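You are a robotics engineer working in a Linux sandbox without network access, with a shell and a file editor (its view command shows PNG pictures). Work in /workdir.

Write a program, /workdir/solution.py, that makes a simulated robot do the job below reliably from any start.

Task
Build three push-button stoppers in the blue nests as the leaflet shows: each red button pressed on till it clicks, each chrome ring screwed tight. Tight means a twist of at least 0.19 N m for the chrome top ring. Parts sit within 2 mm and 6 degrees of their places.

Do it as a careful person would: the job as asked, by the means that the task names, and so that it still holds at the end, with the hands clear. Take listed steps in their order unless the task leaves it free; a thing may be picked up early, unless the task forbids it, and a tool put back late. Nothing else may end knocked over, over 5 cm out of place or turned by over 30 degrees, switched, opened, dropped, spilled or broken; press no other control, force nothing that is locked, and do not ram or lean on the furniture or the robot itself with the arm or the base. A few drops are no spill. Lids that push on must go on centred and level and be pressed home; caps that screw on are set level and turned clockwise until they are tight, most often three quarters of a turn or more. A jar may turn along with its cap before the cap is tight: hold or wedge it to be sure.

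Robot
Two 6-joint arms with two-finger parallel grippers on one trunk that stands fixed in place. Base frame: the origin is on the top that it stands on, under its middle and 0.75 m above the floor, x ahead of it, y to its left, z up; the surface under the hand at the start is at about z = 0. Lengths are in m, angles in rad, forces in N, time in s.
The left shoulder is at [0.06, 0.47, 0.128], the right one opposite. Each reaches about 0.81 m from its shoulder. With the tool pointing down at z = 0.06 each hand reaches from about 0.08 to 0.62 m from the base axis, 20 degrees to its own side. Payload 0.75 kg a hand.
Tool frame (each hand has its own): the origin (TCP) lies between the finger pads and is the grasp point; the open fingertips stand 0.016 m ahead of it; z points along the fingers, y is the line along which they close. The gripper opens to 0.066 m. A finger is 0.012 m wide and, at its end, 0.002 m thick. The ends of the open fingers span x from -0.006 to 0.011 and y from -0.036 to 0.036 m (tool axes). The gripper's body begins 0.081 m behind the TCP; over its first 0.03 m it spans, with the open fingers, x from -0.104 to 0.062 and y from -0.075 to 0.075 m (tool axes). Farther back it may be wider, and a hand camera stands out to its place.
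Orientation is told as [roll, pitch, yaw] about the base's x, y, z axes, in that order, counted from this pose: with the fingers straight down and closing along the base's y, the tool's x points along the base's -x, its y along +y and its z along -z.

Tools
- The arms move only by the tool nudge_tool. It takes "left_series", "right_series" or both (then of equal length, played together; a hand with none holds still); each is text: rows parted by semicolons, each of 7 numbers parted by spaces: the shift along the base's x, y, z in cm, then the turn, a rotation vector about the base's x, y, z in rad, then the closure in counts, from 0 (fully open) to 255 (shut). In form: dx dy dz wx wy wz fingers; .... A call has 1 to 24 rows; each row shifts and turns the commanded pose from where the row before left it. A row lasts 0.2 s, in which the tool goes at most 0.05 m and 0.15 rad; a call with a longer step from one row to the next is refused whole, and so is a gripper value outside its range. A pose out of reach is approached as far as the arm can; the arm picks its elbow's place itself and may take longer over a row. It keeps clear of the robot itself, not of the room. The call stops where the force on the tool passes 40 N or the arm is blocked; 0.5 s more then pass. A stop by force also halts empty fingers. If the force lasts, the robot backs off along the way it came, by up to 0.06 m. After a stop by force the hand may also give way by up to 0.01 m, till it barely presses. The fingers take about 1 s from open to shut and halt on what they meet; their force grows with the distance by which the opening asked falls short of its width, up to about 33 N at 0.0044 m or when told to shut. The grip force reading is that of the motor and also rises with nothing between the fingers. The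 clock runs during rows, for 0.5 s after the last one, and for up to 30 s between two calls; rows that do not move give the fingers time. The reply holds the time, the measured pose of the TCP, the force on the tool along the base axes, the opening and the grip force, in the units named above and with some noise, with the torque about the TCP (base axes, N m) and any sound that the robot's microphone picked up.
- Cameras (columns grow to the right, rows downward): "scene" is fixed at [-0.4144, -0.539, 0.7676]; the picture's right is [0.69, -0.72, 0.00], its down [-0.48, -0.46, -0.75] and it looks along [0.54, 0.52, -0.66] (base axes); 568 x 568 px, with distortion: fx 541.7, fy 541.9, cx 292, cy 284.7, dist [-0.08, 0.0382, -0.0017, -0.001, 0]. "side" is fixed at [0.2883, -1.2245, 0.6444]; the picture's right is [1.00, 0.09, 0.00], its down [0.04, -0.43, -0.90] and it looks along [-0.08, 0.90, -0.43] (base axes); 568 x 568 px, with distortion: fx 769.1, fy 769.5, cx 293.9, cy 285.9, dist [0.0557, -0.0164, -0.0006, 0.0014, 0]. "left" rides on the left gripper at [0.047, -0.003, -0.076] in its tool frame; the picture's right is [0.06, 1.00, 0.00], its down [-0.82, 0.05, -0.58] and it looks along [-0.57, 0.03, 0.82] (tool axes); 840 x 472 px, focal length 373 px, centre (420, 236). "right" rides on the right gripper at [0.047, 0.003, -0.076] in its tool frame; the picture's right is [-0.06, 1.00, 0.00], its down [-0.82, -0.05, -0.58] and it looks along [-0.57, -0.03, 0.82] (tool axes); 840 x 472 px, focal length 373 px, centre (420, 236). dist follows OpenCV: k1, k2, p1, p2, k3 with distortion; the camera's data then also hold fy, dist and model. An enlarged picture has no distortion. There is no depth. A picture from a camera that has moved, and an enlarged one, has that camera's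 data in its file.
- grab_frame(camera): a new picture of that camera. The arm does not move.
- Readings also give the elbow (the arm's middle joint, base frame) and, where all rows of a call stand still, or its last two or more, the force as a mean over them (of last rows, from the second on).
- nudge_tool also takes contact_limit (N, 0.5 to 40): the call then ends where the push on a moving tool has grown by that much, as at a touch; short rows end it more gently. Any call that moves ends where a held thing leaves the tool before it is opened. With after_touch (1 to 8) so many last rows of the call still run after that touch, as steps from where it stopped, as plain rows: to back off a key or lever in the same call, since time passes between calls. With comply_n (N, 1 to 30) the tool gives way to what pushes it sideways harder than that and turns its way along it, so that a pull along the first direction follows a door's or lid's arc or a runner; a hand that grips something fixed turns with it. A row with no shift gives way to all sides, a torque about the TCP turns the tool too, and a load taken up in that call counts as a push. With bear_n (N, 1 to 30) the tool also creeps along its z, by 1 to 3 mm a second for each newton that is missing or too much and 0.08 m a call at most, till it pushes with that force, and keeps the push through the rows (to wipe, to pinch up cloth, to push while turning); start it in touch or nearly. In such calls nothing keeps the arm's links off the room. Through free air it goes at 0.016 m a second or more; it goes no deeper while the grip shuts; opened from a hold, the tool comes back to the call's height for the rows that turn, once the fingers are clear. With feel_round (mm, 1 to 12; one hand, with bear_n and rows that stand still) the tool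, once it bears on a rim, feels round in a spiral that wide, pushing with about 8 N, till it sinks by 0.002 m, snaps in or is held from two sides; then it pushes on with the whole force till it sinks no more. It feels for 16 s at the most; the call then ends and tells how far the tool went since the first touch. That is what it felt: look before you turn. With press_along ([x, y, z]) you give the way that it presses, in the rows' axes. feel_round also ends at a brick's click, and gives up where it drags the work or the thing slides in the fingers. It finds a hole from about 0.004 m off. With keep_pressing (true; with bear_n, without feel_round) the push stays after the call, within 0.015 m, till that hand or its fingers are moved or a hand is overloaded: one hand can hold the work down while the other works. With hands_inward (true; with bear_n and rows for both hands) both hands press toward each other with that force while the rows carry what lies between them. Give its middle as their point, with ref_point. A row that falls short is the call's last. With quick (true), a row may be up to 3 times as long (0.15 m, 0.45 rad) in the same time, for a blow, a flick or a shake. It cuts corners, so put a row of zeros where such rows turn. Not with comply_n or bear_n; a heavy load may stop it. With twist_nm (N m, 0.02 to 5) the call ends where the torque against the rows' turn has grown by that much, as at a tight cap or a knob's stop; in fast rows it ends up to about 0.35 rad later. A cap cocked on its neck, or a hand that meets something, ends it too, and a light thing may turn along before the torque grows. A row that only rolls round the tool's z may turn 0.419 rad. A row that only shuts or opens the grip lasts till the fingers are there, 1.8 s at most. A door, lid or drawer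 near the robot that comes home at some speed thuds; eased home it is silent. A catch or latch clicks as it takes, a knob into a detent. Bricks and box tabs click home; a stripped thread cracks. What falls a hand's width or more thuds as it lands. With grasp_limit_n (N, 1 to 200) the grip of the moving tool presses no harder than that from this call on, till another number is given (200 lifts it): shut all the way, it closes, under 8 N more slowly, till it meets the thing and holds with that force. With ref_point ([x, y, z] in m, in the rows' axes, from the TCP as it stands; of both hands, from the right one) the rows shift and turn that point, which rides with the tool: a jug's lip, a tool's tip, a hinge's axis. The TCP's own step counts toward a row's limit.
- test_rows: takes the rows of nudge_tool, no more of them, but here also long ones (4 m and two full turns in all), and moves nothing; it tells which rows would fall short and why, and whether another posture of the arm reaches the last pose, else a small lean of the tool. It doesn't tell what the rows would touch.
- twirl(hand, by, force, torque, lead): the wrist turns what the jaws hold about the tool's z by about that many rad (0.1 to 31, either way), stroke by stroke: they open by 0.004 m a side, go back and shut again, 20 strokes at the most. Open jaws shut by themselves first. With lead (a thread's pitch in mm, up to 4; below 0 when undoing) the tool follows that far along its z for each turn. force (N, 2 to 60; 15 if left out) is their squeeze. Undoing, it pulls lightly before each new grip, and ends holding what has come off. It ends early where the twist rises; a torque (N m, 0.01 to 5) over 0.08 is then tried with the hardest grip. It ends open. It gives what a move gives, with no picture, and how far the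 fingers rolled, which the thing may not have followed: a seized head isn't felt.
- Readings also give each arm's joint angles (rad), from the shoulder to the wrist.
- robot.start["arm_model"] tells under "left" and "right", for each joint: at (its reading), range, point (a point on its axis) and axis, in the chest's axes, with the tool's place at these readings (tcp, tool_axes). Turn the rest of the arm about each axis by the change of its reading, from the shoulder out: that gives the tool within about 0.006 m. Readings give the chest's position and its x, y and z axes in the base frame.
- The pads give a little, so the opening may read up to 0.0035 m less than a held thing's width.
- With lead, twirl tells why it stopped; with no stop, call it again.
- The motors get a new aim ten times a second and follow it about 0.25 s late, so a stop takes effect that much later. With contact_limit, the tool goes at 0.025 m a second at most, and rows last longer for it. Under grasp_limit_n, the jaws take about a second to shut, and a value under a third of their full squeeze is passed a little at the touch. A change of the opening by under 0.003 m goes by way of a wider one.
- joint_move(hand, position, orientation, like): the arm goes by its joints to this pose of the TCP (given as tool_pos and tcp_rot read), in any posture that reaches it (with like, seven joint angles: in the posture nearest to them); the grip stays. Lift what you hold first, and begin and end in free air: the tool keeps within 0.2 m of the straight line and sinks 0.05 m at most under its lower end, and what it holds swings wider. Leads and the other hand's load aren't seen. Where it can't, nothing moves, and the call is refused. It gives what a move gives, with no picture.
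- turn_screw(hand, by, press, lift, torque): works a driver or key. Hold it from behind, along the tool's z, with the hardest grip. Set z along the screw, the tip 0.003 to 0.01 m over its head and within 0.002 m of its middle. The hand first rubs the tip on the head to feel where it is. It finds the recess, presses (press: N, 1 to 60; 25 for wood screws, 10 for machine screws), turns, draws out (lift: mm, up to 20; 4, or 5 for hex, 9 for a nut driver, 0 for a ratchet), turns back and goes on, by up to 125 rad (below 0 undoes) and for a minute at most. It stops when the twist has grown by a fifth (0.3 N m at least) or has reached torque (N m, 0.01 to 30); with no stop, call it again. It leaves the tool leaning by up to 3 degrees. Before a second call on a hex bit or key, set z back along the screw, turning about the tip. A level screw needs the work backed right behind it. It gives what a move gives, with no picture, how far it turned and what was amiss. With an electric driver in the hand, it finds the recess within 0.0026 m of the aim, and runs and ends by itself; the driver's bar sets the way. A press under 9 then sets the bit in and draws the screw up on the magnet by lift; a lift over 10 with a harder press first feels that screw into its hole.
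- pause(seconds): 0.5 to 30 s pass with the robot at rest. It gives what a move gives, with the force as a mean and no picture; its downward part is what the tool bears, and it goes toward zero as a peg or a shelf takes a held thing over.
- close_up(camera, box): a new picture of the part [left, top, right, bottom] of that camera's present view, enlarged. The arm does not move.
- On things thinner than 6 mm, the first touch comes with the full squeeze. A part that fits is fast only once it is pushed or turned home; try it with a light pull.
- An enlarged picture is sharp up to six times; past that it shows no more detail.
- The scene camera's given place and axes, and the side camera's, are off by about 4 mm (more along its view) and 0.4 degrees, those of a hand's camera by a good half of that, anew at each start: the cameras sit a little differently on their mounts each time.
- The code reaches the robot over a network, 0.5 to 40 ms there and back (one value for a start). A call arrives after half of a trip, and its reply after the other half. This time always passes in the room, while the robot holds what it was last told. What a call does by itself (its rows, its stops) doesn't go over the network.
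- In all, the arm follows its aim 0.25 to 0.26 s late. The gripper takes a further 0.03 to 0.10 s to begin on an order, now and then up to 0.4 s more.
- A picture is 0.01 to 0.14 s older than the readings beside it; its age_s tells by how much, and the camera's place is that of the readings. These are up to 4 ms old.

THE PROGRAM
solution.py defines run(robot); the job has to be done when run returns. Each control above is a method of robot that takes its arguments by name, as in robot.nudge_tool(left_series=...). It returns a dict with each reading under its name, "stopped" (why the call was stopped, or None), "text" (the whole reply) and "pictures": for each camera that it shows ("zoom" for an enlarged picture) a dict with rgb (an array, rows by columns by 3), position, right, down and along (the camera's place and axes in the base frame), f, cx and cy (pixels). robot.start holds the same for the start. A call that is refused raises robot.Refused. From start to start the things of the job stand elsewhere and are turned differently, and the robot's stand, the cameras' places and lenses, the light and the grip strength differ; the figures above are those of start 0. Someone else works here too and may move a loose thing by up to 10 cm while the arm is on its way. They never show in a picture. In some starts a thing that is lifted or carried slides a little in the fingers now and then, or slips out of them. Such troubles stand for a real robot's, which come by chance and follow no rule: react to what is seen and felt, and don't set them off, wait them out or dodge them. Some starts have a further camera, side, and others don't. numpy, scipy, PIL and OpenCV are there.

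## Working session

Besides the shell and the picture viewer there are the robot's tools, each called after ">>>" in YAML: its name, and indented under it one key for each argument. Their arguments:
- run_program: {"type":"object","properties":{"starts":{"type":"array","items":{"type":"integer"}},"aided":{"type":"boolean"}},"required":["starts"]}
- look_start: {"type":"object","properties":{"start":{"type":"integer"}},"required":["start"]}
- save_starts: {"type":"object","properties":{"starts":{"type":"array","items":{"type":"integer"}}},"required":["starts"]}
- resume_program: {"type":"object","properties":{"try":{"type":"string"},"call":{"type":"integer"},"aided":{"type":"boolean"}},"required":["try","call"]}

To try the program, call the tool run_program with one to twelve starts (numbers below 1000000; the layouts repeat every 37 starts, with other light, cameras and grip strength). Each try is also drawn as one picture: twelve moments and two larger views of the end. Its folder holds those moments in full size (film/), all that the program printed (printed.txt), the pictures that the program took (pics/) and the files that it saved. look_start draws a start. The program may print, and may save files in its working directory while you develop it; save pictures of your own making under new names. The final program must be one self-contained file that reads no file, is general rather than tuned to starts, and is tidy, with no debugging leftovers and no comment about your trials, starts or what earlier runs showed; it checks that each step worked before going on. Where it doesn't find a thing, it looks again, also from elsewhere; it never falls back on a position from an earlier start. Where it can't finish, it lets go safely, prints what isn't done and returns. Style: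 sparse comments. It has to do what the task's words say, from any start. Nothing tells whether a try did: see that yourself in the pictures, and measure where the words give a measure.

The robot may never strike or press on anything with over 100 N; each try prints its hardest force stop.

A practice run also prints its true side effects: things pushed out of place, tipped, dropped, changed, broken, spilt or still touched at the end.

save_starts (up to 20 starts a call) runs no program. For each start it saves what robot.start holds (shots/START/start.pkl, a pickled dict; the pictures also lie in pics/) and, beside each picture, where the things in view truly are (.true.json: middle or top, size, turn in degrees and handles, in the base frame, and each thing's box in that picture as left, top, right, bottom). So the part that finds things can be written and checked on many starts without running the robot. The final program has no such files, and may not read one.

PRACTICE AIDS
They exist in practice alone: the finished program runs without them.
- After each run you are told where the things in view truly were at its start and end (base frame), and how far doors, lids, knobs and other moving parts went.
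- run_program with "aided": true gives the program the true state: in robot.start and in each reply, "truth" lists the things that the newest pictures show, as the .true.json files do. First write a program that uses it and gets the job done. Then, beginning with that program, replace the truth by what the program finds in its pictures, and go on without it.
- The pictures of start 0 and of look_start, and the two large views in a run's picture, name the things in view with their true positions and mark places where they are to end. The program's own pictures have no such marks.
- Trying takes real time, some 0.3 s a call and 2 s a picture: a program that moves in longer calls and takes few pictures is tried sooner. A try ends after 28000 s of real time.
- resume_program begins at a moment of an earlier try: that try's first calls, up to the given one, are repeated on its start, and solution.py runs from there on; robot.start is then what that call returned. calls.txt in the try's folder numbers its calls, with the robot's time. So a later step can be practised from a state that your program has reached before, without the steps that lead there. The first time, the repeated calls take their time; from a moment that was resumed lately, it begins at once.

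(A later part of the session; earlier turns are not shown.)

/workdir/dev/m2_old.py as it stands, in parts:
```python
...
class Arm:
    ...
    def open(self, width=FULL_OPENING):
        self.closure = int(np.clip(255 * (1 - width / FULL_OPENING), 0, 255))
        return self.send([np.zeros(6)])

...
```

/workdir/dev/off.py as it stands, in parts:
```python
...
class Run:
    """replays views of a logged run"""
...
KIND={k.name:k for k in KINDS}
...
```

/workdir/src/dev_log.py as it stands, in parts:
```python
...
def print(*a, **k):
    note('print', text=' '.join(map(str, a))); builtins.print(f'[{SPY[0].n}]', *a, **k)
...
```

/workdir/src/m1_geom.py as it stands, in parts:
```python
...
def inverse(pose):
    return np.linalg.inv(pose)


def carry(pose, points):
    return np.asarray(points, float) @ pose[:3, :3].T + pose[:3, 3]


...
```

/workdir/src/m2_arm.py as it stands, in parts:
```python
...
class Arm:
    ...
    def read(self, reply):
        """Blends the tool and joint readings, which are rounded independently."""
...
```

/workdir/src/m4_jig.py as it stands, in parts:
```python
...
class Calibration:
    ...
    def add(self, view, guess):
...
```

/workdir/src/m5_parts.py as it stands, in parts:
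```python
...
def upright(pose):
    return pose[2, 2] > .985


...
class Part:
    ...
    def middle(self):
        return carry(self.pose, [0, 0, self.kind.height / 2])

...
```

```bash
cd /workdir; cat src/m8_job.py; cat src/dev_log.py src/dev_drop.py src/dev_fault.py; cat dev/build.sh
```

```text
# ---------------------------------------------------------------- handling one part

def lower(arm, pose, point, stride=.005):
    """Steers a point down in short steps and tells how far short it ended; where it is held up, it eases off."""
    start, end, pushed = carry(arm.pose, point)[2], carry(pose, point)[2], 0
    aims = list(np.linspace(start, end, int(abs(start - end) / stride) + 2)[1:])
    while aims:
        if arm.steer(raised(pose, aims[0] - end), point)['stopped']:
            raise Failed(f'the {arm.name} hand was stopped')
        short = carry(arm.pose, point)[2] - aims[0]
        if short < .0022:
            aims, pushed = aims[1:], 0
            continue
        pushed += short
        if pushed > .009 or pushed > .004 and arm.force[2] > 7:
            arm.send([np.r_[0, 0, pushed, 0, 0, 0]])
            return aims[0] + short - end
    return carry(arm.pose, point)[2] - end


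def line_up(arm, pose, point):
    """Steers till the point is over its place, sinking the last bit as it does so."""
    for height in (.006, .003, .0015, .0005, 0, 0, 0):
        arm.steer(raised(pose, height), point)
        if height < .002 and distance(carry(arm.pose, point), carry(pose, point)) < .0007:
            return


def withdraw(arm, opening):
    arm.grip(opening)
    arm.move(raised(arm.pose, max(.08 - lowest_tip(arm.pose), .01)), .007, rest=0)
    arm.set_opening(FULL_OPENING)
    arm.move(hover_pose(arm.pose))


class Handling:
    """Takes a part with one hand and keeps track of how it sits between the fingers."""

    def __init__(self, station, part, way):
        self.station, self.part, self.way = station, part, way
        self.arm, self.kind, self.held, self.anchor = way.arm, part.kind, None, None

    @property
    def foot(self):
        return self.held[:3, 3]

    def holding(self):
        return self.held is not None and self.arm.width > .003

    def sight(self):
        """Measures the part afresh; one that is hard to tell from its background is sought where it was."""
        station, part, kind = self.station, self.part, self.kind
        view, before = self.arm.look(), replace(part)
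        if not upright(part.pose):
            fit = locate(view, kind, part.pose, any_ground=True)
            part.pose = fit.pose if fit.support > .4 else part.pose
        elif part not in station.observe(view):
            fit = locate(view, kind, before.pose, any_ground=True)
            if fit.support < .5 or not looks_right(view, kind, fit.pose):
                station.doubt(part, .4)
                raise Failed(f'a {kind.name} is not where it was')
            if part not in station.loose:
                station.loose.append(part)
            station.remember(sighting(view, kind, fit.pose, before.quality - .2))
        lug_lost = kind is BODY and upright(part.pose) and not (part.lug_seen and part.pose[:, 0] @ before.pose[:, 0] > .985)
        if not part.lies_like(before) or lug_lost:
            raise Failed(f'a {kind.name} does not lie as expected')

    def pick(self):
        station, part, way, arm, kind = self.station, self.part, self.way, self.arm, self.kind
        station.call_in(arm)
        arm.set_opening(way.width + .03)
        station.travel(arm, hover_pose(grasp_pose(part, way)))
        self.sight()
        grasp, opening = grasp_pose(part, way), min(way.width + LEEWAY, FULL_OPENING)
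        if not arm.can_reach(grasp) or station.clearance(arm, arm.solve(grasp), opening, station.posts(part.middle)) < -.002:
            raise Failed(f'a {kind.name} cannot be taken that way')
        back = (part.post[3] + .006 - lowest_tip(grasp)) / -grasp[2, 2]
        if station.clearance(arm, arm.solve(grasp @ shift(z=-back)), arm.width, station.posts(part.middle)) < .004:
            arm.grip(opening)
        arm.move(grasp @ shift(z=-back - .004))
        self.sight()
        grasp = grasp_pose(part, way)
        arm.set_opening(opening)
        arm.steer(grasp @ shift(z=-back), PAD)
        if back > .025:
            arm.steer(grasp @ shift(z=-back / 2), PAD)
        arm.steer(grasp @ shift(z=-.005), PAD)
        if lower(arm, grasp, PAD) > .003:
            raise Failed(f'the fingers met something beside a {kind.name}')
        arm.grip(0)
        if abs(arm.width + .001 - way.width) > .0035:
            raise Failed(f'a {kind.name} was not gripped well')
        self.held = self.anchor = gripped(part, way, arm.pose)
        station.loose.remove(part)
        self.check_hold()
        start = arm.pose
        for height in (.004, .010):
            arm.steer(raised(start, height), PAD)
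        arm.move(carry_pose(start, kind, self.held), .012)
        self.check_hold()

    def check_hold(self):
        """Measures where the part now sits, and tells whether it has slid.

        One picture tells little about range, so that is kept from the last grip or slide."""
        if not self.holding():
            raise Failed(f'a {self.kind.name} slipped out of the fingers')
        view, kind, before = self.arm.look(), self.kind, self.held
        near = locate_held(view, kind, self.anchor, .001, (5, 3, 2), any_ground=True)
        far = locate_held(view, kind, before, .004, (24, 14, 8, 4, 2, 2))
        fit = far if far.edges > 1.2 * near.edges + 4 else near
        if fit.support > .4:
            was, now = (carry(pose, [0, 0, kind.height / 2]) - view.eye for pose in (view.tool @ self.anchor, fit.pose))
            slid = fit is far or np.linalg.norm(np.cross(was, now)) / np.linalg.norm(now) > .0008
            if slid and before is not self.anchor:
                fit = locate_held(view, kind, inverse(view.tool) @ fit.pose, .003, (3, 2), any_ground=True)
            pose = turned_to_lug(view, fit.pose, .3) if kind is BODY else None
            self.held = inverse(view.tool) @ (fit.pose if pose is None else pose)
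            if slid or before is self.anchor:
                self.anchor = self.held.copy()
        change = abs(step_between(before, self.held))
        return change[:3].max() > .001 or change[3:].max() > .04

    def let_go(self):
        self.held = None
        withdraw(self.arm, self.way.width + .008)

    def aim(self, target):
        return put_pose(self.kind, self.held, target, self.way.put_yaw)

    def bring(self, target, height):
        """Carries the part over the target and lines it up with its foot at the given height."""
        self.station.travel(self.arm, carry_pose(self.aim(target), self.kind, self.held))
        self.check_hold()
        for _ in range(3):
            line_up(self.arm, raised(self.aim(target), height - target[2, 3]), self.foot)
            if not self.check_hold():
                break

    def set_down(self, target):
        self.bring(target, target[2, 3] + .012)
        lower(self.arm, stop_short(raised(self.aim(target), -.001), -.001), self.foot)
        self.part.pose = target
        self.station.loose.append(self.part)
        self.let_go()

    def insert(self, seat):
        """Where the part is held up, it is tried a little off along the line of sight, or with the lug turned."""
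        arm, kind, target = self.arm, self.kind, seat
        for search in (1, -1, 2, -2, 0):
            self.bring(target, kind.entry + .003)
            put = stop_short(raised(self.aim(target), -.002), kind.rim)
            arm.sounds = ''
            short = lower(arm, put, self.foot)
            if self.press() if kind is BUTTON and short < .009 else short < .005:
                return self.let_go()
            arm.move(carry_pose(arm.pose, kind, self.held), .006)
            if self.check_hold():
                target = seat
            elif kind is BODY and short < .014:
                target = seat @ turn(z=.1 * search)
            else:
                target = shift(*carry(turn(z=heading(arm.pose[:, 0])), [.0014 * search, 0, 0])) @ seat
        raise Failed(f'a {kind.name} does not go in')

    def press(self):
        arm, pushed = self.arm, 0
        while 'snap' not in arm.sounds and pushed < .018 and self.holding():
            arm.send([np.r_[0, 0, -.002, 0, 0, 0], np.zeros(6)])
            pushed += .002
        if pushed:
            arm.send([np.r_[0, 0, pushed, 0, 0, 0]])
        return 'snap' in arm.sounds


# ---------------------------------------------------------------- the job

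TIGHT = .38


class Job:
    def __init__(self, robot):
        self.station = Station(robot)
        self.planner = Planner(self.station)
        self.fitted, self.tight = self.station.fitted, [False] * 3
        self.stems = np.zeros((3, 3))
        self.trouble_spot = None

    def seat(self, kind, index):
        guide = .5 if kind in (BODY, RING) else 1
        return shift(*self.stems[index] * guide) @ self.station.nest(index) @ shift(z=kind.seat) @ turn(z=np.pi)

    def inspect(self, view, kind, index):
        nest = self.station.nest(index)
        if kind in (VALVE, GASKET, BODY, SPRING):
            stem = locate_stem(view, nest)
            if stem.support > .7 and distance(stem.pose[:, 3], nest[:, 3]) < .003:
                self.stems[index, :2] = (stem.pose - nest)[:2, 3]
        return shows_seated(view, kind, self.seat(kind, index))

    def easiest(self, poses, extra=lambda arm, pose: 0):
        """The arm and pose, of those given, that strain least."""
        options = [(self.planner.strain(arm, pose, [], FULL_OPENING, self.station.posts(pose[:3, 3])), arm, pose)
                   for arm in self.station.arms for pose in poses]
        options = [(cost + extra(arm, pose), arm, pose) for cost, arm, pose in options if cost < np.inf]
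        if not options:
            raise Failed('a place is out of reach')
        return min(options, key=lambda option: option[0])[1:]

    def view_from(self, poses):
        arm, pose = self.easiest(poses)
        self.station.call_in(arm)
        arm.set_opening(FULL_OPENING)
        self.station.travel(arm, pose)
        return arm.look()

    def view_nest(self, index):
        """Looks into a nest from the side of its pins."""
        point = carry(self.station.nest(index), [-.005, 0, .125])
        return self.view_from([tool_pose(point, yaw) for yaw in (0, .3, -.3, .6, -.6)])

    def examine(self, part):
        """How a fallen part lies is only plain from above."""
        poses = [tool_pose(part.middle, yaw, lean) @ shift(z=-.11) for yaw in YAWS[::2] for lean in (0, .3, -.3)]
        kind = part.kind
        if part not in self.station.observe(self.view_from(poses), kind) or part.kind is not kind:
            raise Failed(f'a {kind.name} is not where it was')

    def screw(self, index):
        """One stroke of the wrist on a ring; tells how far it turned and whether the twist rose to tight."""
        station, point = self.station, carry(self.seat(RING, index), [0, 0, .018])
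        arm, pose = self.easiest([tool_pose(point, yaw) for yaw in YAWS], lambda arm, pose: 9 * abs(arm.solve(pose)[5] + 2.5))
        station.call_in(arm)
        station.travel(arm, raised(pose, .03))
        try:
            line_up(arm, raised(pose, .016), np.zeros(3))
            short = lower(arm, pose, np.zeros(3))
            if short < .004:
                arm.grip(0)
            if abs(arm.width + .001 - RING.width) > .003:
                raise Failed('a ring was not gripped for turning')
            first = arm.q[5]
            while arm.q[5] < 2.55 and arm.twist < TIGHT:
                roll = arm.command(arm.q, arm.slack)[:3, 2] * np.clip(TIGHT + .07 - arm.twist, .1, .3)
                before = arm.q[5]
                if arm.send([np.r_[0, 0, 0, roll], np.zeros(6), np.zeros(6)], bear_n=2)['stopped'] or arm.q[5] < before + .02:
                    break
            return arm.q[5] - first, arm.twist >= TIGHT
        finally:
            withdraw(arm, FULL_OPENING)

    def tighten(self, index):
        turned = 0
        for _ in range(6):
            try:
                angle, tight = self.screw(index)
            except Failed as trouble:
                print(trouble)
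                continue
            turned += angle
            if tight:
                return turned > 2 * np.pi
        return False

    def choose(self, kind, count):
        """The next part of a kind: the rightmost of the surest, as the nests are filled from the right."""
        station = self.station
        for quality in (.55, .45):
            if not station.stock(kind, quality):
                station.survey(lambda: station.stock(kind, .55), self.trouble_spot, kind)
        parts = (station.stock(kind, .55) or station.stock(kind))[:count]
        return min(parts, key=lambda part: part.middle[1], default=None)

    def fit(self, part, index):
        if not upright(part.pose):
            self.examine(part)
        kind, goal = part.kind, self.seat(part.kind, index)
        way = self.planner.route(part, goal)
        if way.arm is None:
            self.station.doubt(part, .4)
            raise Failed(f'a {kind.name} is out of reach')
        handling, place = Handling(self.station, part, way), part.middle
        try:
            handling.pick()
            if way.target is not goal:
                return handling.set_down(way.target)
            handling.insert(goal)
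        except Failed:
            self.planner.tried.append((place, way))
            self.trouble_spot = way.arm.pose[:3, 3]
            self.recover(handling)
            raise
        if not self.inspect(way.arm.look(), kind, index) and not self.inspect(self.view_nest(index), kind, index):
            print(f'a {kind.name} is not seen in its place')
        self.count(index)

    def count(self, index):
        self.fitted[index] += 1
        if self.fitted[index] == len(KINDS):
            self.tight[index] = self.tighten(index)

    def recover(self, handling):
        arm, kind = handling.arm, handling.kind
        arm.send([np.zeros(6)] * 4)
        if handling.holding():
            as_found = handling.part.pose.copy()
            as_found[:3, 3] -= [*handling.part.middle[:2], kind.lowest(as_found)]
            targets = [shift(*spot) @ rest for spot in self.planner.free_spots(handling.part, arm.pose)
                       for rest in (turn(z=np.pi), as_found)]
            puts = [(*self.planner.put(arm, kind, handling.held, target, -.001), target) for target in targets]
            for cost, handling.way.put_yaw, target in sorted(puts, key=lambda put: put[0]):
                try:
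                    if handling.holding() and cost < np.inf:
                        arm.move(carry_pose(arm.pose, kind, handling.held), .008)
                        return handling.set_down(target)
                except Failed as trouble:
                    print(trouble)
        if arm.pose[2, 3] < .11:
            arm.grip(max(handling.way.width + .008, arm.width))
            arm.move(hover_pose(arm.pose), .008)
        arm.grip(FULL_OPENING)
        self.station.observe(arm.look(), kind)
        if handling.held is not None:
            for index, count in enumerate(self.fitted):
                near = distance(self.station.nest(index)[:, 3], self.trouble_spot) < .08
                if near and count == KINDS.index(kind) and self.inspect(self.view_nest(index), kind, index):
                    self.count(index)

    def build(self):
        station = self.station
        station.calibrate()
        station.survey(lambda: all(len(station.stock(kind, .55)) >= 3 for kind in KINDS))
        for level, kind in enumerate(KINDS):
            for _ in range(20):
                nests = [index for index in range(3) if self.fitted[index] == level]
                part = self.choose(kind, len(nests)) if nests else None
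                if part is None:
                    break
                try:
                    self.fit(part, nests[0])
                except Failed as trouble:
                    print(trouble)
                    station.doubt(part, .1)

    def finish(self):
        for arm in self.station.arms:
            arm.grip(FULL_OPENING)
            self.station.park(arm)
        for index, count in enumerate(self.fitted):
            if count < len(KINDS):
                print(f'Not done: stopper {index + 1} lacks its', ', '.join(kind.name for kind in KINDS[count:]))
            elif not self.tight[index]:
                print(f'Not done: the ring of stopper {index + 1} is not screwed down tight')


def run(robot):
    job = Job(robot)
    try:
        job.build()
    except (Failed, robot.Refused) as trouble:
        print(f'Giving up: {trouble}')
    job.finish()


# ---- dev harness
import pickle, traceback, builtins, time
LOG = []
SPY = []
class Spy:
    def __init__(s, r):
        s.r = r; s.start = r.start; s.Refused = r.Refused; s.rec('start', {}, r.start); s.n = 0; s.t = 0; SPY.append(s)
    def rec(s, name, kw, r):
        d = {k: v for k, v in r.items() if k not in ('pictures', 'text')}
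        if name != 'grab_frame' and name != 'start': d.pop('truth', None)
        LOG.append((name, kw, d)); s.t = r.get('time_s', getattr(s, 't', 0))
    def __getattr__(s, name):
        def call(**kw):
            r = getattr(s.r, name)(**kw); s.rec(name, kw, r); s.n += 1; return r
        return call
def note(tag, **kw): LOG.append(('note', tag, kw))
def print(*a, **k):
    note('print', text=' '.join(map(str, a))); builtins.print(f'[{SPY[0].n}]', *a, **k)
_look = Arm.look
def look(self):
    v = _look(self); v.n = self.robot.n; note('view', n=v.n, h=self.name, q=v.q, w=v.opening, offset=self.offset.copy(), mount=self.mount.copy()); return v
Arm.look = look
_calibrate = Station.calibrate
def calibrate(self):
    _calibrate(self); note('cal', jig=self.jig, arms={a.name: (a.offset, a.mount, a.base) for a in self.arms}, leaflet=self.leaflet, wb={a.name: a.white_balance for a in self.arms})
Station.calibrate = calibrate
def traced(cls, name, before=None, after=None):
    f = getattr(cls, name)
    def g(self, *a, **k):
        b = before(self, *a, **k) if before else None
        if b is not None: note(name, **b)
        r = f(self, *a, **k)
        if after: note(name + '>', **after(self, r, *a, **k))
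        return r
    setattr(cls, name, g)
def state(job): return dict(fitted=list(job.fitted), stems=job.stems.copy(), loose=[(p.kind.name, p.pose, p.quality, p.lug_seen) for p in job.station.loose],
                            arms={a.name: (a.slack.copy(), a.closure) for a in job.station.arms})
traced(Job, 'fit', lambda j, part, index: dict(kind=part.kind.name, at=part.middle, index=index, quality=part.quality, state=state(j)))
traced(Job, 'tighten', lambda j, index: dict(index=index, state=state(j)), lambda j, r, index: dict(ok=r))
traced(Job, 'screw', None, lambda j, r, index: dict(angle=r[0], tight=r[1], twists=np.array([l[2][h + '_ft_torque'][2] * 1e-3 for l in LOG[-9:] if l[0] == 'nudge_tool' and 'bear_n' in l[1] for h in SHOULDER if h + '_series' in l[1]])))
traced(Job, 'inspect', None, lambda j, r, view, kind, index: dict(kind=kind.name, index=index, ok=r, stem=j.stems[index].copy()))
traced(Job, 'recover', lambda j, h: dict(kind=h.kind.name))
traced(Station, 'survey', lambda s, *a, **k: {}, lambda s, r, *a, **k: dict(ok=r))
traced(Handling, 'pick', lambda h: dict(kind=h.kind.name, arm=h.arm.name, yaw=h.way.yaw, lean=h.way.lean, put_yaw=h.way.put_yaw, cost=h.way.cost, grip=h.way.grip, target=h.way.target[:3, 3]))
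_sight = Handling.sight
def sight(h):
    ok = False
    try: r = _sight(h); ok = True; return r
    finally: note('sight>', ok=ok, pose=h.part.pose, kind=h.kind.name)
Handling.sight = sight
_check = Handling.check_hold
def check_hold(h):
    before = h.held; r = _check(h); note('hold', kind=h.kind.name, before=before, held=h.held, slid=r, d=step_between(before, h.held)); return r
Handling.check_hold = check_hold
_lower = lower
def lower(arm, pose, point, *a, **k):
    r = _lower(arm, pose, point, *a, **k); note('descend>', short=r, z=carry(arm.pose, point)[2], miss=carry(arm.pose, point) - carry(pose, point)); return r
_line_up = line_up
def line_up(arm, pose, point):
    _line_up(arm, pose, point); note('line_up>', miss=carry(arm.pose, point) - carry(pose, point), tilt=step_between(pose, arm.pose)[3:])
traced(Handling, 'press', None, lambda h, r, *a: dict(ok=r, z=carry(h.arm.pose, h.foot)[2]))
traced(Handling, 'let_go', lambda h: dict(kind=h.kind.name))
_run = run
def run(robot):
    try: _run(Spy(robot))
    except Exception: builtins.print(traceback.format_exc()[-700:])
    finally: pickle.dump(LOG, open('log.pkl', 'wb')); builtins.print('end', SPY[0].n, SPY[0].t)


# ---- fault injection: opens the fingers after so many moving rows
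DROP = {}
_send = Arm.send
def send(self, steps, **options):
    left = DROP.get(self.name)
    if left is None or self.closure != 255 or not any(abs(s).max() > 0 for s in steps): return _send(self, steps, **options)
    moving = sum(abs(s).max() > 0 for s in steps)
    if moving <= left:
        DROP[self.name] -= moving; return _send(self, steps, **options)
    del DROP[self.name]
    rows = self.text(steps[:left]) + ';' if left else ''
    self.set_opening(self.width + .007); rows += self.text(steps[left:left + 3]); self.closure = 255
    self.read(self.robot.nudge_tool(**{self.name + '_series': ';'.join(rows.split(';')[-24:])}))
    reply = dict(_send(self, [np.zeros(6)])); reply['stopped'] = 'injected slip'; note('injected', at=self.pose[:3, 3])
    return reply
Arm.send = send


# ---- fault injection: one drop of each kind on the way to a nest
DROPPED = set()
_bring = Handling.bring
def bring(self, target, height):
    DROP.clear()
    if self.kind not in DROPPED and upright(self.part.pose):
        DROPPED.add(self.kind); rng = np.random.default_rng(int(abs(self.arm.q).sum() * 1e7))
        rows = np.linalg.norm(step_between(self.arm.pose, carry_pose(self.aim(target), self.kind, self.held))[:3]) / .036
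        DROP[self.arm.name] = int(rng.uniform(0, rows + 2))
    try: return _bring(self, target, height)
    finally: DROP.clear()
Handling.bring = bring
traced(Job, 'examine', lambda j, p: dict(kind=p.kind.name, at=p.middle, tilt=np.degrees(np.arccos(np.clip(p.pose[2, 2], -1, 1))) * 1e-3), lambda j, r, p: dict(at=p.middle, tilt=np.degrees(np.arccos(np.clip(p.pose[2, 2], -1, 1))) * 1e-3, q=p.quality))
#!/bin/bash
# build.sh [extra files...] -> solution.py
cd /workdir; cat src/m[0-9]*.py "$@" > solution.py || exit 1; python3 -c "import ast;ast.parse(open('solution.py').read())"; wc -l solution.py
```

```bash
cd /workdir; ls runs | tail -40; cat dev/off.py; cat dev/notes_.py; cat dev/f2.py; cat dev/f3.py
```

```text
014_start4
014_start5
015_start0
015_start1
015_start2
015_start3
015_start4
015_start5
015_start6
015_start7
016_start7
017_start7
018_start10
018_start11
018_start12
018_start13
018_start14
018_start15
018_start16
018_start17
018_start18
018_start19
018_start8
018_start9
019_start0
019_start12
019_start14
019_start16
019_start19
019_start3
019_start5
019_start9
020_start1
020_start10
020_start13
020_start18
020_start2
020_start4
020_start6
020_start7
# offline helpers: load modules and stored pictures
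import sys,pickle,glob,json,os
import numpy as np, cv2
np.set_printoptions(precision=1,suppress=True,linewidth=200)
for f in sorted(glob.glob('/workdir/src/m[0-9]*.py')): exec(compile(open(f).read(),f,'exec'))
def pic(f):
    p=json.load(open(f[:-4]+'.json')); p['rgb']=cv2.imread(f)[:,:,::-1].copy(); return p
class Fake:
    def __init__(s,run):
        s.log=pickle.load(open(run+'/log.pkl','rb')); s.start=dict(s.log[0][2]); s.run=run
        s.start['pictures']={h:pic(f'{run}/pics/000_{h}.png') for h in SHOULDER}
    def frames(s):
        fs=[f for f in sorted(glob.glob(s.run+'/pics/*.png')) if '/000_' not in f]
        ii=[i for i,l in enumerate(s.log) if l[0]=='grab_frame']
        return list(zip(fs,ii))
def mkview(arm,f,w=.066):
    p=pic(f); return View(arm,p,joints_for(arm.name,camera_pose(p)@inverse(arm.stated_mount)),w)
def draw(view,items,crop=None,k=1,g=.7):
    im=(255*(np.clip(view.image,0,255)/255)**g).astype(np.uint8)[:,:,::-1].copy()
    im=cv2.resize(im,None,fx=k,fy=k,interpolation=cv2.INTER_CUBIC)
    for outline,pose,col in items:
        for P,n,a,b in outline(view,pose):
            for u in view.project(carry(pose,P))*k:
                if 0<=u[0]<im.shape[1] and 0<=u[1]<im.shape[0]: im[int(u[1]),int(u[0])]=col
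    if crop is not None:
        l,t,r,b=[int(c*k) for c in crop]; im=cv2.copyMakeBorder(im,900,900,900,900,0)[t+900:b+900,l+900:r+900]
    return im
def sheet(ims,cols,f='/workdir/v/m.png'):
    h=max(i.shape[0] for i in ims); w=max(i.shape[1] for i in ims)
    W=np.zeros((h*((len(ims)+cols-1)//cols),w*cols,3),np.uint8)
    for i,im in enumerate(ims): W[h*(i//cols):h*(i//cols)+im.shape[0],w*(i%cols):w*(i%cols)+im.shape[1]]=im
    cv2.imwrite(f,W)
class Run:
    """replays views of a logged run"""
    def __init__(s,name):
        s.F=F=Fake('/workdir/runs/'+name); s.log=F.log; s.S=S=Station(F); s.name=name
        cal=[l[2] for l in s.log if l[:2]==('note','cal')]
        if cal:
            S.jig=cal[0]['jig']
            for a in S.arms:
                c=cal[0]['arms'][a.name]; a.offset,a.mount=c[:2]
                if len(c)>2: a.base=c[2]
        s.arms={a.name:a for a in S.arms}; s.truth={}
        if cal and 'leaflet' in cal[0]: S.leaflet=cal[0]['leaflet']
        if cal and 'wb' in cal[0]:
            for a in S.arms: a.white_balance=cal[0]['wb'][a.name]
        if os.path.exists(F.run+'/recal.pkl') and not os.environ.get('RAW'):
            S.jig,c=pickle.load(open(F.run+'/recal.pkl','rb'))
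            for a in S.arms: a.offset,a.mount,a.base,a.white_balance=c[a.name]
        s.views=[]
        for i,l in enumerate(s.log):
            if l[:2]==('note','view'):
                tags={}
                for m in s.log[i+1:]:
                    if m[0]!='note' or m[1]=='view': break
                    tags[m[1]]=m[2]
                s.views.append(dict(l[2],i=i,tags=tags))
            elif l[0]!='note':
                for o in l[2].get('truth') or []: s.truth.setdefault(tuple(o['centre']),o)
        fs=sorted([f for f in glob.glob(F.run+'/pics/*.png') if '/000_' not in f and f.endswith(('left.png','right.png'))],key=lambda f:int(os.path.basename(f).split('_')[0]))
        for d,f in zip(s.views,fs): d['f']=f; assert d['h'] in f
        if len(fs)!=len(s.views): print('views',len(s.views),'files',len(fs))
    def view(s,d):
        if isinstance(d,int): d=[v for v in s.views if v['n']==d][0]
        a=s.arms[d['h']]; v=View(a,pic(d['f']),d['q'],d['w']); v.n=d['n']; return v
def kind_of(o): return [k for k in KINDS if o['name'].endswith(k.name) and (k is not RING or 'spring' not in o['name'])][0]
RUNS=['012_start41','012_start12','012_start51','012_start18']
def episodes(R):
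    """groups views by grip: list of dict tag->view record"""
    out=[]
    for d in R.views:
        for t,x in d['tags'].items():
            if t=='gripped': out.append({'kind':[k for k in KINDS if k.name==x['kind']][0]})
            if out and t in('gripped','inhand','aside','over','entry','seated','after'): out[-1][t]=d; out[-1].update({k:v for k,v in x.items() if k in('held','index')})
    return out

def recal(R):
    S=R.S; end=[i for i,l in enumerate(R.log) if l[:2]==('note','cal')][0]; C=None; first=set()
    for a in S.arms: a.offset,a.mount,a.base=np.zeros(6),a.stated_mount,np.zeros(3)
    for d in R.views:
        if d['i']>end: break
        v=R.view(d)
        if d['h'] not in first:
            g=find_jig(v)
            if g is None: continue
            T=C or Calibration(S.arms,g)
            if T.add(v,g): C=T; first.add(d['h'])
        else: C.add(v,align_jig(v,C.jig))
    S.jig=C.jig; R.C=C; return C
def truth_at(R,d):
    for j in range(d['i'],-1,-1):
        if R.log[j][0]=='grab_frame': return R.log[j][2].get('truth') or []
def parts_true(R,d):
    out=[]
    for o in truth_at(R,d):
        for k in KINDS:
            if o['name'].endswith(k.name) and not(k is RING and 'spring' in o['name']): out.append((k,np.array(o['centre']),o))
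    return out
def crop_at(v,point,half=70,k=2,items=(),text='',g=.6):
    u=v.project(np.array(point)); im=draw(v,items,(int(u[0])-half,int(u[1])-half,int(u[0])+half,int(u[1])+half),k,g).copy()
    cv2.putText(im,text,(3,13),0,.45,(0,255,255)); return im
KIND={k.name:k for k in KINDS}
def gauge(R):
    "maps true base coordinates near the jig to the program's"
    J=R.S.jig; t=shift(np.round((J[0,3]-.225)/.05)*.05+.225,np.round((J[1,3]+.03)/.05)*.05-.03); return J@inverse(t)
def hold_episodes(R):
    "per direct pick: kind, sight views, hold views (up to the first descent at the nest)"
    out=[]; cur=None; V={d['i']:d for d in R.views}; last=None
    for i,l in enumerate(R.log):
        if i in V: last=V[i]
        if l[0]!='note': continue
        if l[1]=='pick': cur=dict(l[2],kind=KIND[l[2]['kind']],sights=[],holds=[],lined=False); out.append(cur)
        elif cur is None: continue
        elif l[1]=='sight>' and l[2]['ok']: cur['sights'].append(last)
        elif l[1]=='hold': cur['holds'].append(last)
        elif l[1]=='line_up>': cur['lined']=True
        elif l[1]=='descend>' and cur['lined']: cur=None
    return [e for e in out if len(e['holds'])>=4 and e['target'][2]>.005]
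def true_middle(R,d,kind,near):
    c=[(np.linalg.norm(c-near),c,o) for kk,c,o in parts_true(R,d) if kk is kind]
    if not c or min(x[0] for x in c)>.02: return None
    _,c,o=min(c,key=lambda x:x[0])
    if kind is BODY: a=np.radians(o['yaw']-90); c=c-.004*np.array([np.cos(a),np.sin(a),0])
    if kind is RING: c=c-[0,0,.0005]
    return carry(gauge(R),c)
# nt.py run a b [tags] : print notes between calls a and b
import sys,pickle,numpy as np
np.set_printoptions(precision=1,suppress=True,linewidth=200)
log=pickle.load(open('/workdir/runs/'+sys.argv[1]+'/log.pkl','rb')); a,b=int(sys.argv[2]),int(sys.argv[3]); tags=sys.argv[4].split(',') if len(sys.argv)>4 else None
def f(k,v):
    if isinstance(v,np.ndarray): return str((v[:3,3] if v.ndim==2 else v)*1e3)
    if isinstance(v,(float,np.floating)): return f'{v*1e3:.1f}' if k in('z','short','w') else f'{v:.2f}'
    return str(v)
n=-1
for l in log:
    if l[0]!='note':
        n+=1
        if a<=n<=b and (l[2].get('stopped') or l[2].get('heard') or any('reach,' in k or 'short' in k for k in l[2])) and not tags: print(n,'**',l[2].get('stopped'),l[2].get('heard'),[str(v)[:150] for k,v in l[2].items() if 'reach,' in k or 'short' in k])
    elif a<=n<=b and (l[1] in tags if tags else l[1] not in('view','roll','cal')):
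        print(n,l[1],' '.join(f'{k}={f(k,v)}' for k,v in l[2].items() if k not in('state','before','held','offset','mount','q') or (k=='q' and l[1]=='roll')))
exec(open('/workdir/dev/off.py').read())
import functools
NAMES=[os.path.basename(d) for d in sorted(glob.glob('/workdir/runs/019_start*'))]
def cases(kinds=None):
    for name in NAMES:
        R=Run(name); last=None; group=[]
        for d in R.views:
            t=d['tags'].get('fallen')
            if not t or (kinds and t['kind'] not in kinds): continue
            k=KIND[t['kind']]; c0=np.array(t['thing']['centre'])
            c=[(np.linalg.norm(c-c0),c,o) for kk,c,o in parts_true(R,d) if kk is k]
            if not c or min(x[0] for x in c)>.03: continue
            _,c,o=min(c,key=lambda x:x[0])
            yield R,d,k,carry(gauge(R),c),o,tuple(c0)
if __name__=='__main__':
    ims=[]; seen={}
    for R,d,k,c,o,key in cases(sys.argv[1].split(',')):
        if o['tilt']==0 and seen.setdefault((k.name,'n'),0)>=4: continue
        seen[key]=seen.get(key,0)+1
        if seen[key]>int(sys.argv[2]): continue
        if o['tilt']==0: seen[k.name,'n']+=1
        v=R.view(d); ims.append(crop_at(v,c,int(sys.argv[3]),2 if int(sys.argv[3])<60 else 1,text=f"{R.name[9:]}:{d['n']} {o['tilt']}"))
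    sheet(ims,8)
# toppled detection on the drop runs
exec(open('/workdir/dev/f2.py').read().split("if __name__")[0])
import time
from multiprocessing import Pool
def true_axis(o):
    return o['tilt'],o['yaw']
def work(name):
    global NAMES; NAMES=[name]; out=[]
    for R,d,k,c,o,key in cases(sys.argv[1].split(',')):
        v=R.view(d); t=time.time(); C=R.S.candidates(v,k,True); t=time.time()-t
        C=[p for p in C if distance(p.middle,c)<.03]
        s=f"{k.name} {R.name[9:]}:{d['n']} true tilt {o['tilt']} yaw {o['yaw']:.0f} r={np.linalg.norm(v.eye-c):.2f} t={t:.1f} |"
        shown=[]
        for p in C:
            if any(p.lies_like(q) for q in shown): continue
            shown.append(p)
            if len(shown)<4: s+=f" [{np.degrees(np.arccos(p.pose[2,2].clip(-1,1))):.0f},{np.degrees(heading(p.pose[:,2])):.0f} q{p.quality:.2f} {((p.middle-c)*1000).round()}]"
        out.append((k.name,o['tilt'],s))
    return out
if __name__=='__main__':
    for r in sorted(sum(Pool(2).map(work,NAMES),[]),key=lambda r:r[:2]):
        if r[1] or len(sys.argv)>2: print(r[2])
```

```bash
cd /workdir; for d in runs/020_*; do echo "== $d"; ls $d | tr '\n' ' '; echo; python3 - <<EOF
import re,itertools
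L=[l.rstrip() for l in open('$d/printed.txt')]
out=[]
for k,g in itertools.groupby(L,key=lambda l: re.sub(r'^\[\d+\] ','',l)):
    g=list(g); out.append(g[0][:90]+(f' x{len(g)}' if len(g)>1 else ''))
print(' | '.join(out)[:1500])
EOF
done
```

```text
== runs/020_start1
calls.txt film film.png log.pkl pics printed.txt solution.py 
[78] the right arm was stopped on its way: injected slip | [80] a valve is out of reach x17 | [237] the left arm was stopped on its way: injected slip x2 | [398] a body does not lie as expected | [460] the right arm was stopped on its way: injected slip | [474] a spring was not gripped well | [480] a spring is not where it was x2 | [578] the right arm was stopped on its way: injected slip x2 | [842] Not done: stopper 3 lacks its valve, gasket, body, spring, button, ring | end 842 1222.3
== runs/020_start10
calls.txt film film.png log.pkl pics printed.txt solution.py 
[80] the left arm was stopped on its way: injected slip x3 | [414] a body is not where it was x2 | [418] a body is out of reach | [420] a body is not where it was | [422] a body is out of reach | [583] a body is not where it was | [623] a body does not lie as expected | [684] the right arm was stopped on its way: injected slip | [753] a spring is not where it was | [846] the right arm was stopped on its way: injected slip | [982] a button is not where it was | [1099] the right arm was stopped on its way: injected slip | end 1377 1989.3
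== runs/020_start13
calls.txt film film.png log.pkl pics printed.txt solution.py 
[81] the left arm was stopped on its way: injected slip | [233] a valve is not where it was | [276] a gasket is not where it was x3 | [311] the left arm was stopped on its way: injected slip | [316] a gasket is not where it was | [451] the right arm was stopped on its way: injected slip | [593] a body is not where it was | [648] the fingers met something beside a body | [654] a body is not where it was x2 | [685] a body was not gripped well | [729] a body is not where it was x9 | [977] a spring is out of reach x6 | [981] a spring is not where it was x2 | [1008] the right arm was stopped on its way: injected slip | [1011] a spring is out of reach | [1020] a spring is not where it was x9 | [1122] the right arm was stopped on its way: injected slip x2 | [1265] Not done: stopper 2 lacks its spring, button, ring | [1265] Not done: stopper 3 lacks its body, spring, button, ring | end 1265 2302.9
== runs/020_start18
calls.txt film film.png log.pkl pics printed.txt solution.py 
[116] the left arm was stopped on its way: injected slip | [208] the fingers met something beside a valve x3 | [519] the left arm was stopped on its way: injected slip x2 | [848] the right arm was stopped on its way: injected slip | [877] a spring is out of reach | [882] a spring is not where it was x6 | [970] a spring is out of reach | [976] a spring is not where it was x3 | [1003] the right hand was stopped | [1024] the fingers met something beside a spring x2 | [1049] a spring is not where it was | [1067] the fingers met something beside a spring | [1088] the right arm was stopped on its way: injected slip | [1156] a ring is not where it was | [1175] the right arm was stopped on its way: injected slip | [1359] Not done: stopper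 3 lacks its spring, button, ring | end 1359 2155.6
== runs/020_start2
calls.txt film film.png log.pkl pics printed.txt solution.py 
[83] the left arm was stopped on its way: injected slip | [233] a valve is not where it was x17 | [1478] a gasket is out of reach x20 | [1541] Not done: stopper 1 lacks its gasket, body, spring, button, ring | [1541] Not done: stopper 2 lacks its gasket, body, spring, button, ring | [1541] Not done: stopper 3 lacks its valve, gasket, body, spring, button, ring | end 1541 3798.2
== runs/020_start4
calls.txt film film.png log.pkl pics printed.txt solution.py 
[87] the left arm was stopped on its way: injected slip x3 | [420] a body is not where it was x5 | [903] a spring is out of reach x4 | [907] a spring is not where it was | [909] a spring is out of reach x4 | [919] a spring is not where it was | [919] a spring is out of reach x4 | [931] a spring is not where it was | [931] a spring is out of reach x2 | [939] a spring is not where it was | [939] a spring is out of reach x2 | [942] Not done: stopper 1 lacks its spring, button, ring | [942] Not done: stopper 2 lacks its spring, button, ring | [942] Not done: stopper 3 lacks its spring, button, ring | end 942 1951.6
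== runs/020_start6
calls.txt film film.png log.pkl pics printed.txt solution.py 
[84] the left arm was stopped on its way: injected slip x3 | [541] a body does not go in | [588] a body does not lie as expected | [715] a body is not where it was x15 | [1555] the right arm was stopped on its way: injected slip | [1585] a spring is out of reach x4 | [1590] a spring is not where it was | [1590] a spring is out of reach x4 | [1595] a spring is not where it was | [1595] a spring is out of reach x2 | [1597] a spring is not where it was | [1597] a spring is out of reach x2 | [1600] a spring is not where it was | [1602] a spring is out of reach x2 | [1623] the right arm was stopped on its way: injected slip | [1767] a button does not go in x19 | [4373] Not done: stopper 1 lacks its button, ring | [4373] Not done: stopper 2 lacks its spring, button, ring | [4373] Not done: stopper 3 lacks its body, spring, button, ring | end 4373 6600.3
== runs/020_start7
calls.txt film film.png log.pkl pics printed.txt solution.py 
[110] a valve is not where it was | [131] the left arm was stopped on its way: injected slip x2 | [332] the left arm cannot reach that far | [457] the right arm was stopped on its way: injected slip | [474] a body was not gripped well x2 | [605] a body does not lie as expected x2 | [680] a body was not gripped well x11 | [935] a spring is out of reach x5 | [945] a spring is not where it was | [953] a spring is out of reach x2 | [956] a spring is not where it was x2 | [962] a spring is out of reach x2 | [967] a spring is not where it was | [994] the right arm was stopped on its way: injected slip x3 | [1408] Not done: stopper 2 lacks its ring | [1408] Not done: stopper 3 lacks its body, spring, button, ring | end 1408 2644.6
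```

```bash
cd /workdir; cat > dev/g1.py <<'EOF'
# ghosts in the loose list of the fault runs
exec(open('/workdir/dev/off.py').read())
for name in sys.argv[1:]:
    R=Run(name); n=-1; seen=set(); print('==',name)
    for l in R.log:
        if l[0]!='note': n+=1; continue
        if l[1]=='fit':
            for k,pose,q,lug in l[2]['state']['loose']:
                if not upright(pose):
                    p=Part(KIND[k],pose); key=(k,*np.round(p.middle[:2]/.02))
                    if key not in seen:
                        seen.add(key); loc=carry(inverse(R.S.jig),p.middle)
                        print(f'{n}:{k[:3]} {np.degrees(np.arccos(np.clip(pose[2,2],-1,1))):.0f} ({p.middle[0]*1e3:.0f},{p.middle[1]*1e3:.0f}) q{q:.2f}',end=' | ')
    print()
EOF
python3 dev/g1.py 020_start{1,2,4,6,7,10,13,18}
```

```text
== 020_start1
78:val 100 (421,-16) q0.75 | 460:spr 90 (301,-0) q0.57 | 480:spr 90 (167,-84) q0.81 | 512:spr 90 (247,78) q0.52 | 518:spr 90 (310,-375) q0.47 | 
== 020_start2
231:val 100 (348,-84) q0.47 | 231:val 100 (379,-327) q0.53 | 231:val 100 (353,62) q0.46 | 853:val 100 (352,89) q0.46 | 1007:val 100 (350,133) q0.46 | 1007:val 100 (341,-336) q0.52 | 1528:gas 90 (380,237) q0.54 | 
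== 020_start4
163:val 100 (382,121) q0.55 | 199:val 100 (100,100) q0.64 | 554:bod 89 (250,97) q0.58 | 554:bod 90 (10,41) q0.46 | 633:bod 62 (317,88) q0.48 | 704:bod 62 (322,-28) q0.45 | 777:bod 62 (325,-30) q0.46 | 777:bod 89 (247,96) q0.51 | 827:bod 90 (120,-100) q0.56 | 905:spr 90 (395,153) q0.77 | 905:spr 90 (386,287) q0.55 | 905:spr 90 (384,361) q0.52 | 911:spr 90 (356,141) q0.48 | 913:spr 90 (195,-64) q0.81 | 916:spr 90 (398,144) q0.81 | 936:spr 90 (399,23) q0.60 | 936:spr 90 (300,162) q0.47 | 
== 020_start6
158:val 101 (165,93) q0.91 | 190:val 100 (120,100) q0.91 | 711:bod 60 (338,40) q0.50 | 781:bod 62 (283,84) q0.46 | 1246:bod 62 (341,51) q0.64 | 1587:spr 90 (325,105) q0.72 | 1592:spr 90 (281,-45) q0.67 | 1597:spr 90 (279,116) q0.57 | 1602:spr 90 (281,-50) q0.69 | 1602:spr 90 (315,-276) q0.52 | 
== 020_start7
219:val 100 (79,137) q0.89 | 457:bod 180 (408,61) q0.62 | 474:bod 62 (415,62) q0.52 | 515:bod 62 (319,-81) q0.50 | 565:bod 90 (120,100) q0.61 | 661:bod 180 (97,-31) q0.60 | 704:bod 180 (97,-28) q0.66 | 776:bod 62 (334,-53) q0.55 | 940:spr 90 (480,-24) q0.62 | 940:spr 90 (383,-12) q0.55 | 953:spr 90 (358,-13) q0.66 | 953:spr 90 (390,-14) q0.49 | 953:spr 90 (385,65) q0.52 | 953:spr 90 (267,33) q0.50 | 975:spr 90 (269,-9) q0.45 | 994:spr 90 (271,-3) q0.51 | 
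== 020_start10
80:val 100 (491,168) q0.82 | 110:val 100 (160,100) q0.82 | 382:bod 180 (428,220) q0.55 | 411:bod 90 (140,-100) q0.75 | 414:bod 92 (109,-69) q0.62 | 583:bod 92 (110,-70) q0.63 | 750:spr 90 (344,65) q0.62 | 753:spr 90 (453,-236) q0.68 | 846:but 180 (500,-80) q0.86 | 941:but 88 (200,-120) q0.92 | 982:but 180 (200,121) q0.83 | 
== 020_start13
152:val 101 (446,31) q0.75 | 188:val 100 (200,-120) q0.83 | 286:gas 90 (362,220) q0.61 | 588:bod 62 (330,-76) q0.53 | 593:bod 180 (428,46) q0.62 | 628:bod 90 (120,-100) q0.62 | 652:bod 62 (158,-35) q0.71 | 662:bod 62 (340,-57) q0.53 | 737:bod 180 (209,-152) q0.56 | 767:bod 62 (333,42) q0.50 | 767:bod 90 (120,100) q0.68 | 778:bod 62 (133,114) q0.57 | 861:bod 90 (134,108) q0.52 | 861:bod 90 (84,371) q0.46 | 935:bod 90 (14,-42) q0.48 | 979:spr 90 (275,154) q0.56 | 981:spr 90 (350,-43) q0.50 | 981:spr 90 (356,-172) q0.51 | 981:spr 90 (367,-257) q0.57 | 981:spr 90 (272,13) q0.46 | 986:spr 90 (370,-351) q0.46 | 1008:spr 90 (288,40) q0.57 | 1017:spr 90 (353,-138) q0.54 | 1017:spr 90 (393,-87) q0.71 | 1017:spr 90 (388,251) q0.46 | 1022:spr 90 (351,81) q0.53 | 1022:spr 90 (296,126) q0.47 | 1022:spr 90 (353,6) q0.47 | 1022:spr 90 (352,-25) q0.45 | 1031:spr 90 (355,-120) q0.53 | 1031:spr 90 (367,-323) q0.49 | 1031:spr 90 (267,2) q0.50 | 1044:spr 90 (375,-165) q0.47 | 1044:spr 90 (270,33) q0.52 | 1076:spr 90 (286,73) q0.65 | 1076:spr 90 (305,139) q0.48 | 1083:spr 90 (348,-124) q0.57 | 1083:spr 90 (291,12) q0.49 | 1088:spr 90 (329,127) q0.48 | 1091:spr 90 (335,-108) q0.60 | 
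== 020_start18
189:val 99 (399,151) q0.62 | 281:val 100 (351,-95) q0.47 | 281:val 100 (508,-616) q0.48 | 281:val 100 (208,-599) q0.46 | 306:val 100 (399,149) q0.82 | 398:val 100 (298,125) q0.45 | 436:val 100 (220,0) q0.86 | 519:gas 89 (200,264) q0.92 | 848:spr 91 (368,-144) q0.54 | 879:spr 90 (357,-37) q0.68 | 879:spr 90 (358,65) q0.67 | 879:spr 90 (357,-1) q0.50 | 879:spr 90 (276,31) q0.49 | 882:spr 90 (376,-154) q0.54 | 882:spr 90 (338,-113) q0.60 | 882:spr 90 (372,-327) q0.49 | 965:spr 90 (394,14) q0.74 | 965:spr 90 (316,-130) q0.66 | 965:spr 90 (369,-267) q0.56 | 965:spr 90 (368,-195) q0.51 | 970:spr 90 (341,-40) q0.58 | 976:spr 90 (377,385) q0.52 | 986:spr 90 (314,-129) q0.70 | 1049:spr 90 (308,39) q0.56 | 
```

```bash
cd /workdir; python3 dev/notes_.py 020_start6 70 720 'fit,inspect>,print,injected,examine>,recover' | cut -c1-150 | head -70
```

```text
75 injected at=[215.6  14.3 146.2]
75 recover kind=valve
81 inspect> kind=valve index=0 ok=False stem=[0. 0. 0.]
84 inspect> kind=valve index=1 ok=False stem=[0. 0. 0.]
84 print text=the left arm was stopped on its way: injected slip
84 fit kind=valve at=[137.4 137.   31. ] index=0 quality=1.00
123 inspect> kind=valve index=0 ok=True stem=[ 0.4 -0.6  0. ]
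123 fit kind=valve at=[198.8 279.3  31. ] index=1 quality=1.00
156 inspect> kind=valve index=1 ok=True stem=[-0.1 -0.7  0. ]
158 fit kind=valve at=[165.   92.9   9.8] index=2 quality=0.91
160 examine> at=[164.6  92.9   9.9] tilt=0.10
190 fit kind=valve at=[120.  100.   10.1] index=2 quality=0.91
192 examine> at=[127.4 105.9  11.5] tilt=0.10
220 fit kind=valve at=[360. 200.  31.] index=2 quality=0.91
252 inspect> kind=valve index=2 ok=True stem=[-0.  -0.4  0. ]
252 fit kind=gasket at=[314.4 277.4  36. ] index=0 quality=1.01
268 injected at=[334.6 147.3 118.4]
268 recover kind=gasket
273 inspect> kind=gasket index=2 ok=False stem=[-0.3 -0.3  0. ]
273 print text=the left arm was stopped on its way: injected slip
273 fit kind=gasket at=[315.3 348.5  35.9] index=0 quality=1.25
308 inspect> kind=gasket index=0 ok=True stem=[ 0.6 -0.2  0. ]
308 fit kind=gasket at=[315.4 417.6  36. ] index=1 quality=1.30
344 inspect> kind=gasket index=1 ok=True stem=[-0.1 -0.6  0. ]
346 fit kind=gasket at=[359.1 188.7   2. ] index=2 quality=1.00
379 inspect> kind=gasket index=2 ok=True stem=[-0.2 -0.3  0. ]
379 fit kind=body at=[386.2  89.3  21. ] index=0 quality=0.95
396 injected at=[271.7 -18.8 126.2]
396 recover kind=body
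402 inspect> kind=body index=0 ok=False stem=[0.7 0.  0. ]
402 print text=the left arm was stopped on its way: injected slip
402 fit kind=body at=[226.1 404.   20.9] index=0 quality=0.68
523 recover kind=body
541 print text=a body does not go in
541 fit kind=body at=[360. 200.  21.] index=0 quality=0.82
583 inspect> kind=body index=0 ok=True stem=[0.7 0.  0. ]
583 fit kind=body at=[459.2 505.2  20.9] index=1 quality=0.65
585 recover kind=body
588 print text=a body does not lie as expected
588 fit kind=body at=[459.7 504.5  20.8] index=1 quality=0.85
653 inspect> kind=body index=1 ok=True stem=[ 0.5 -0.4  0. ]
711 fit kind=body at=[338.3  39.9  24.7] index=2 quality=0.50
715 print text=a body is not where it was
```

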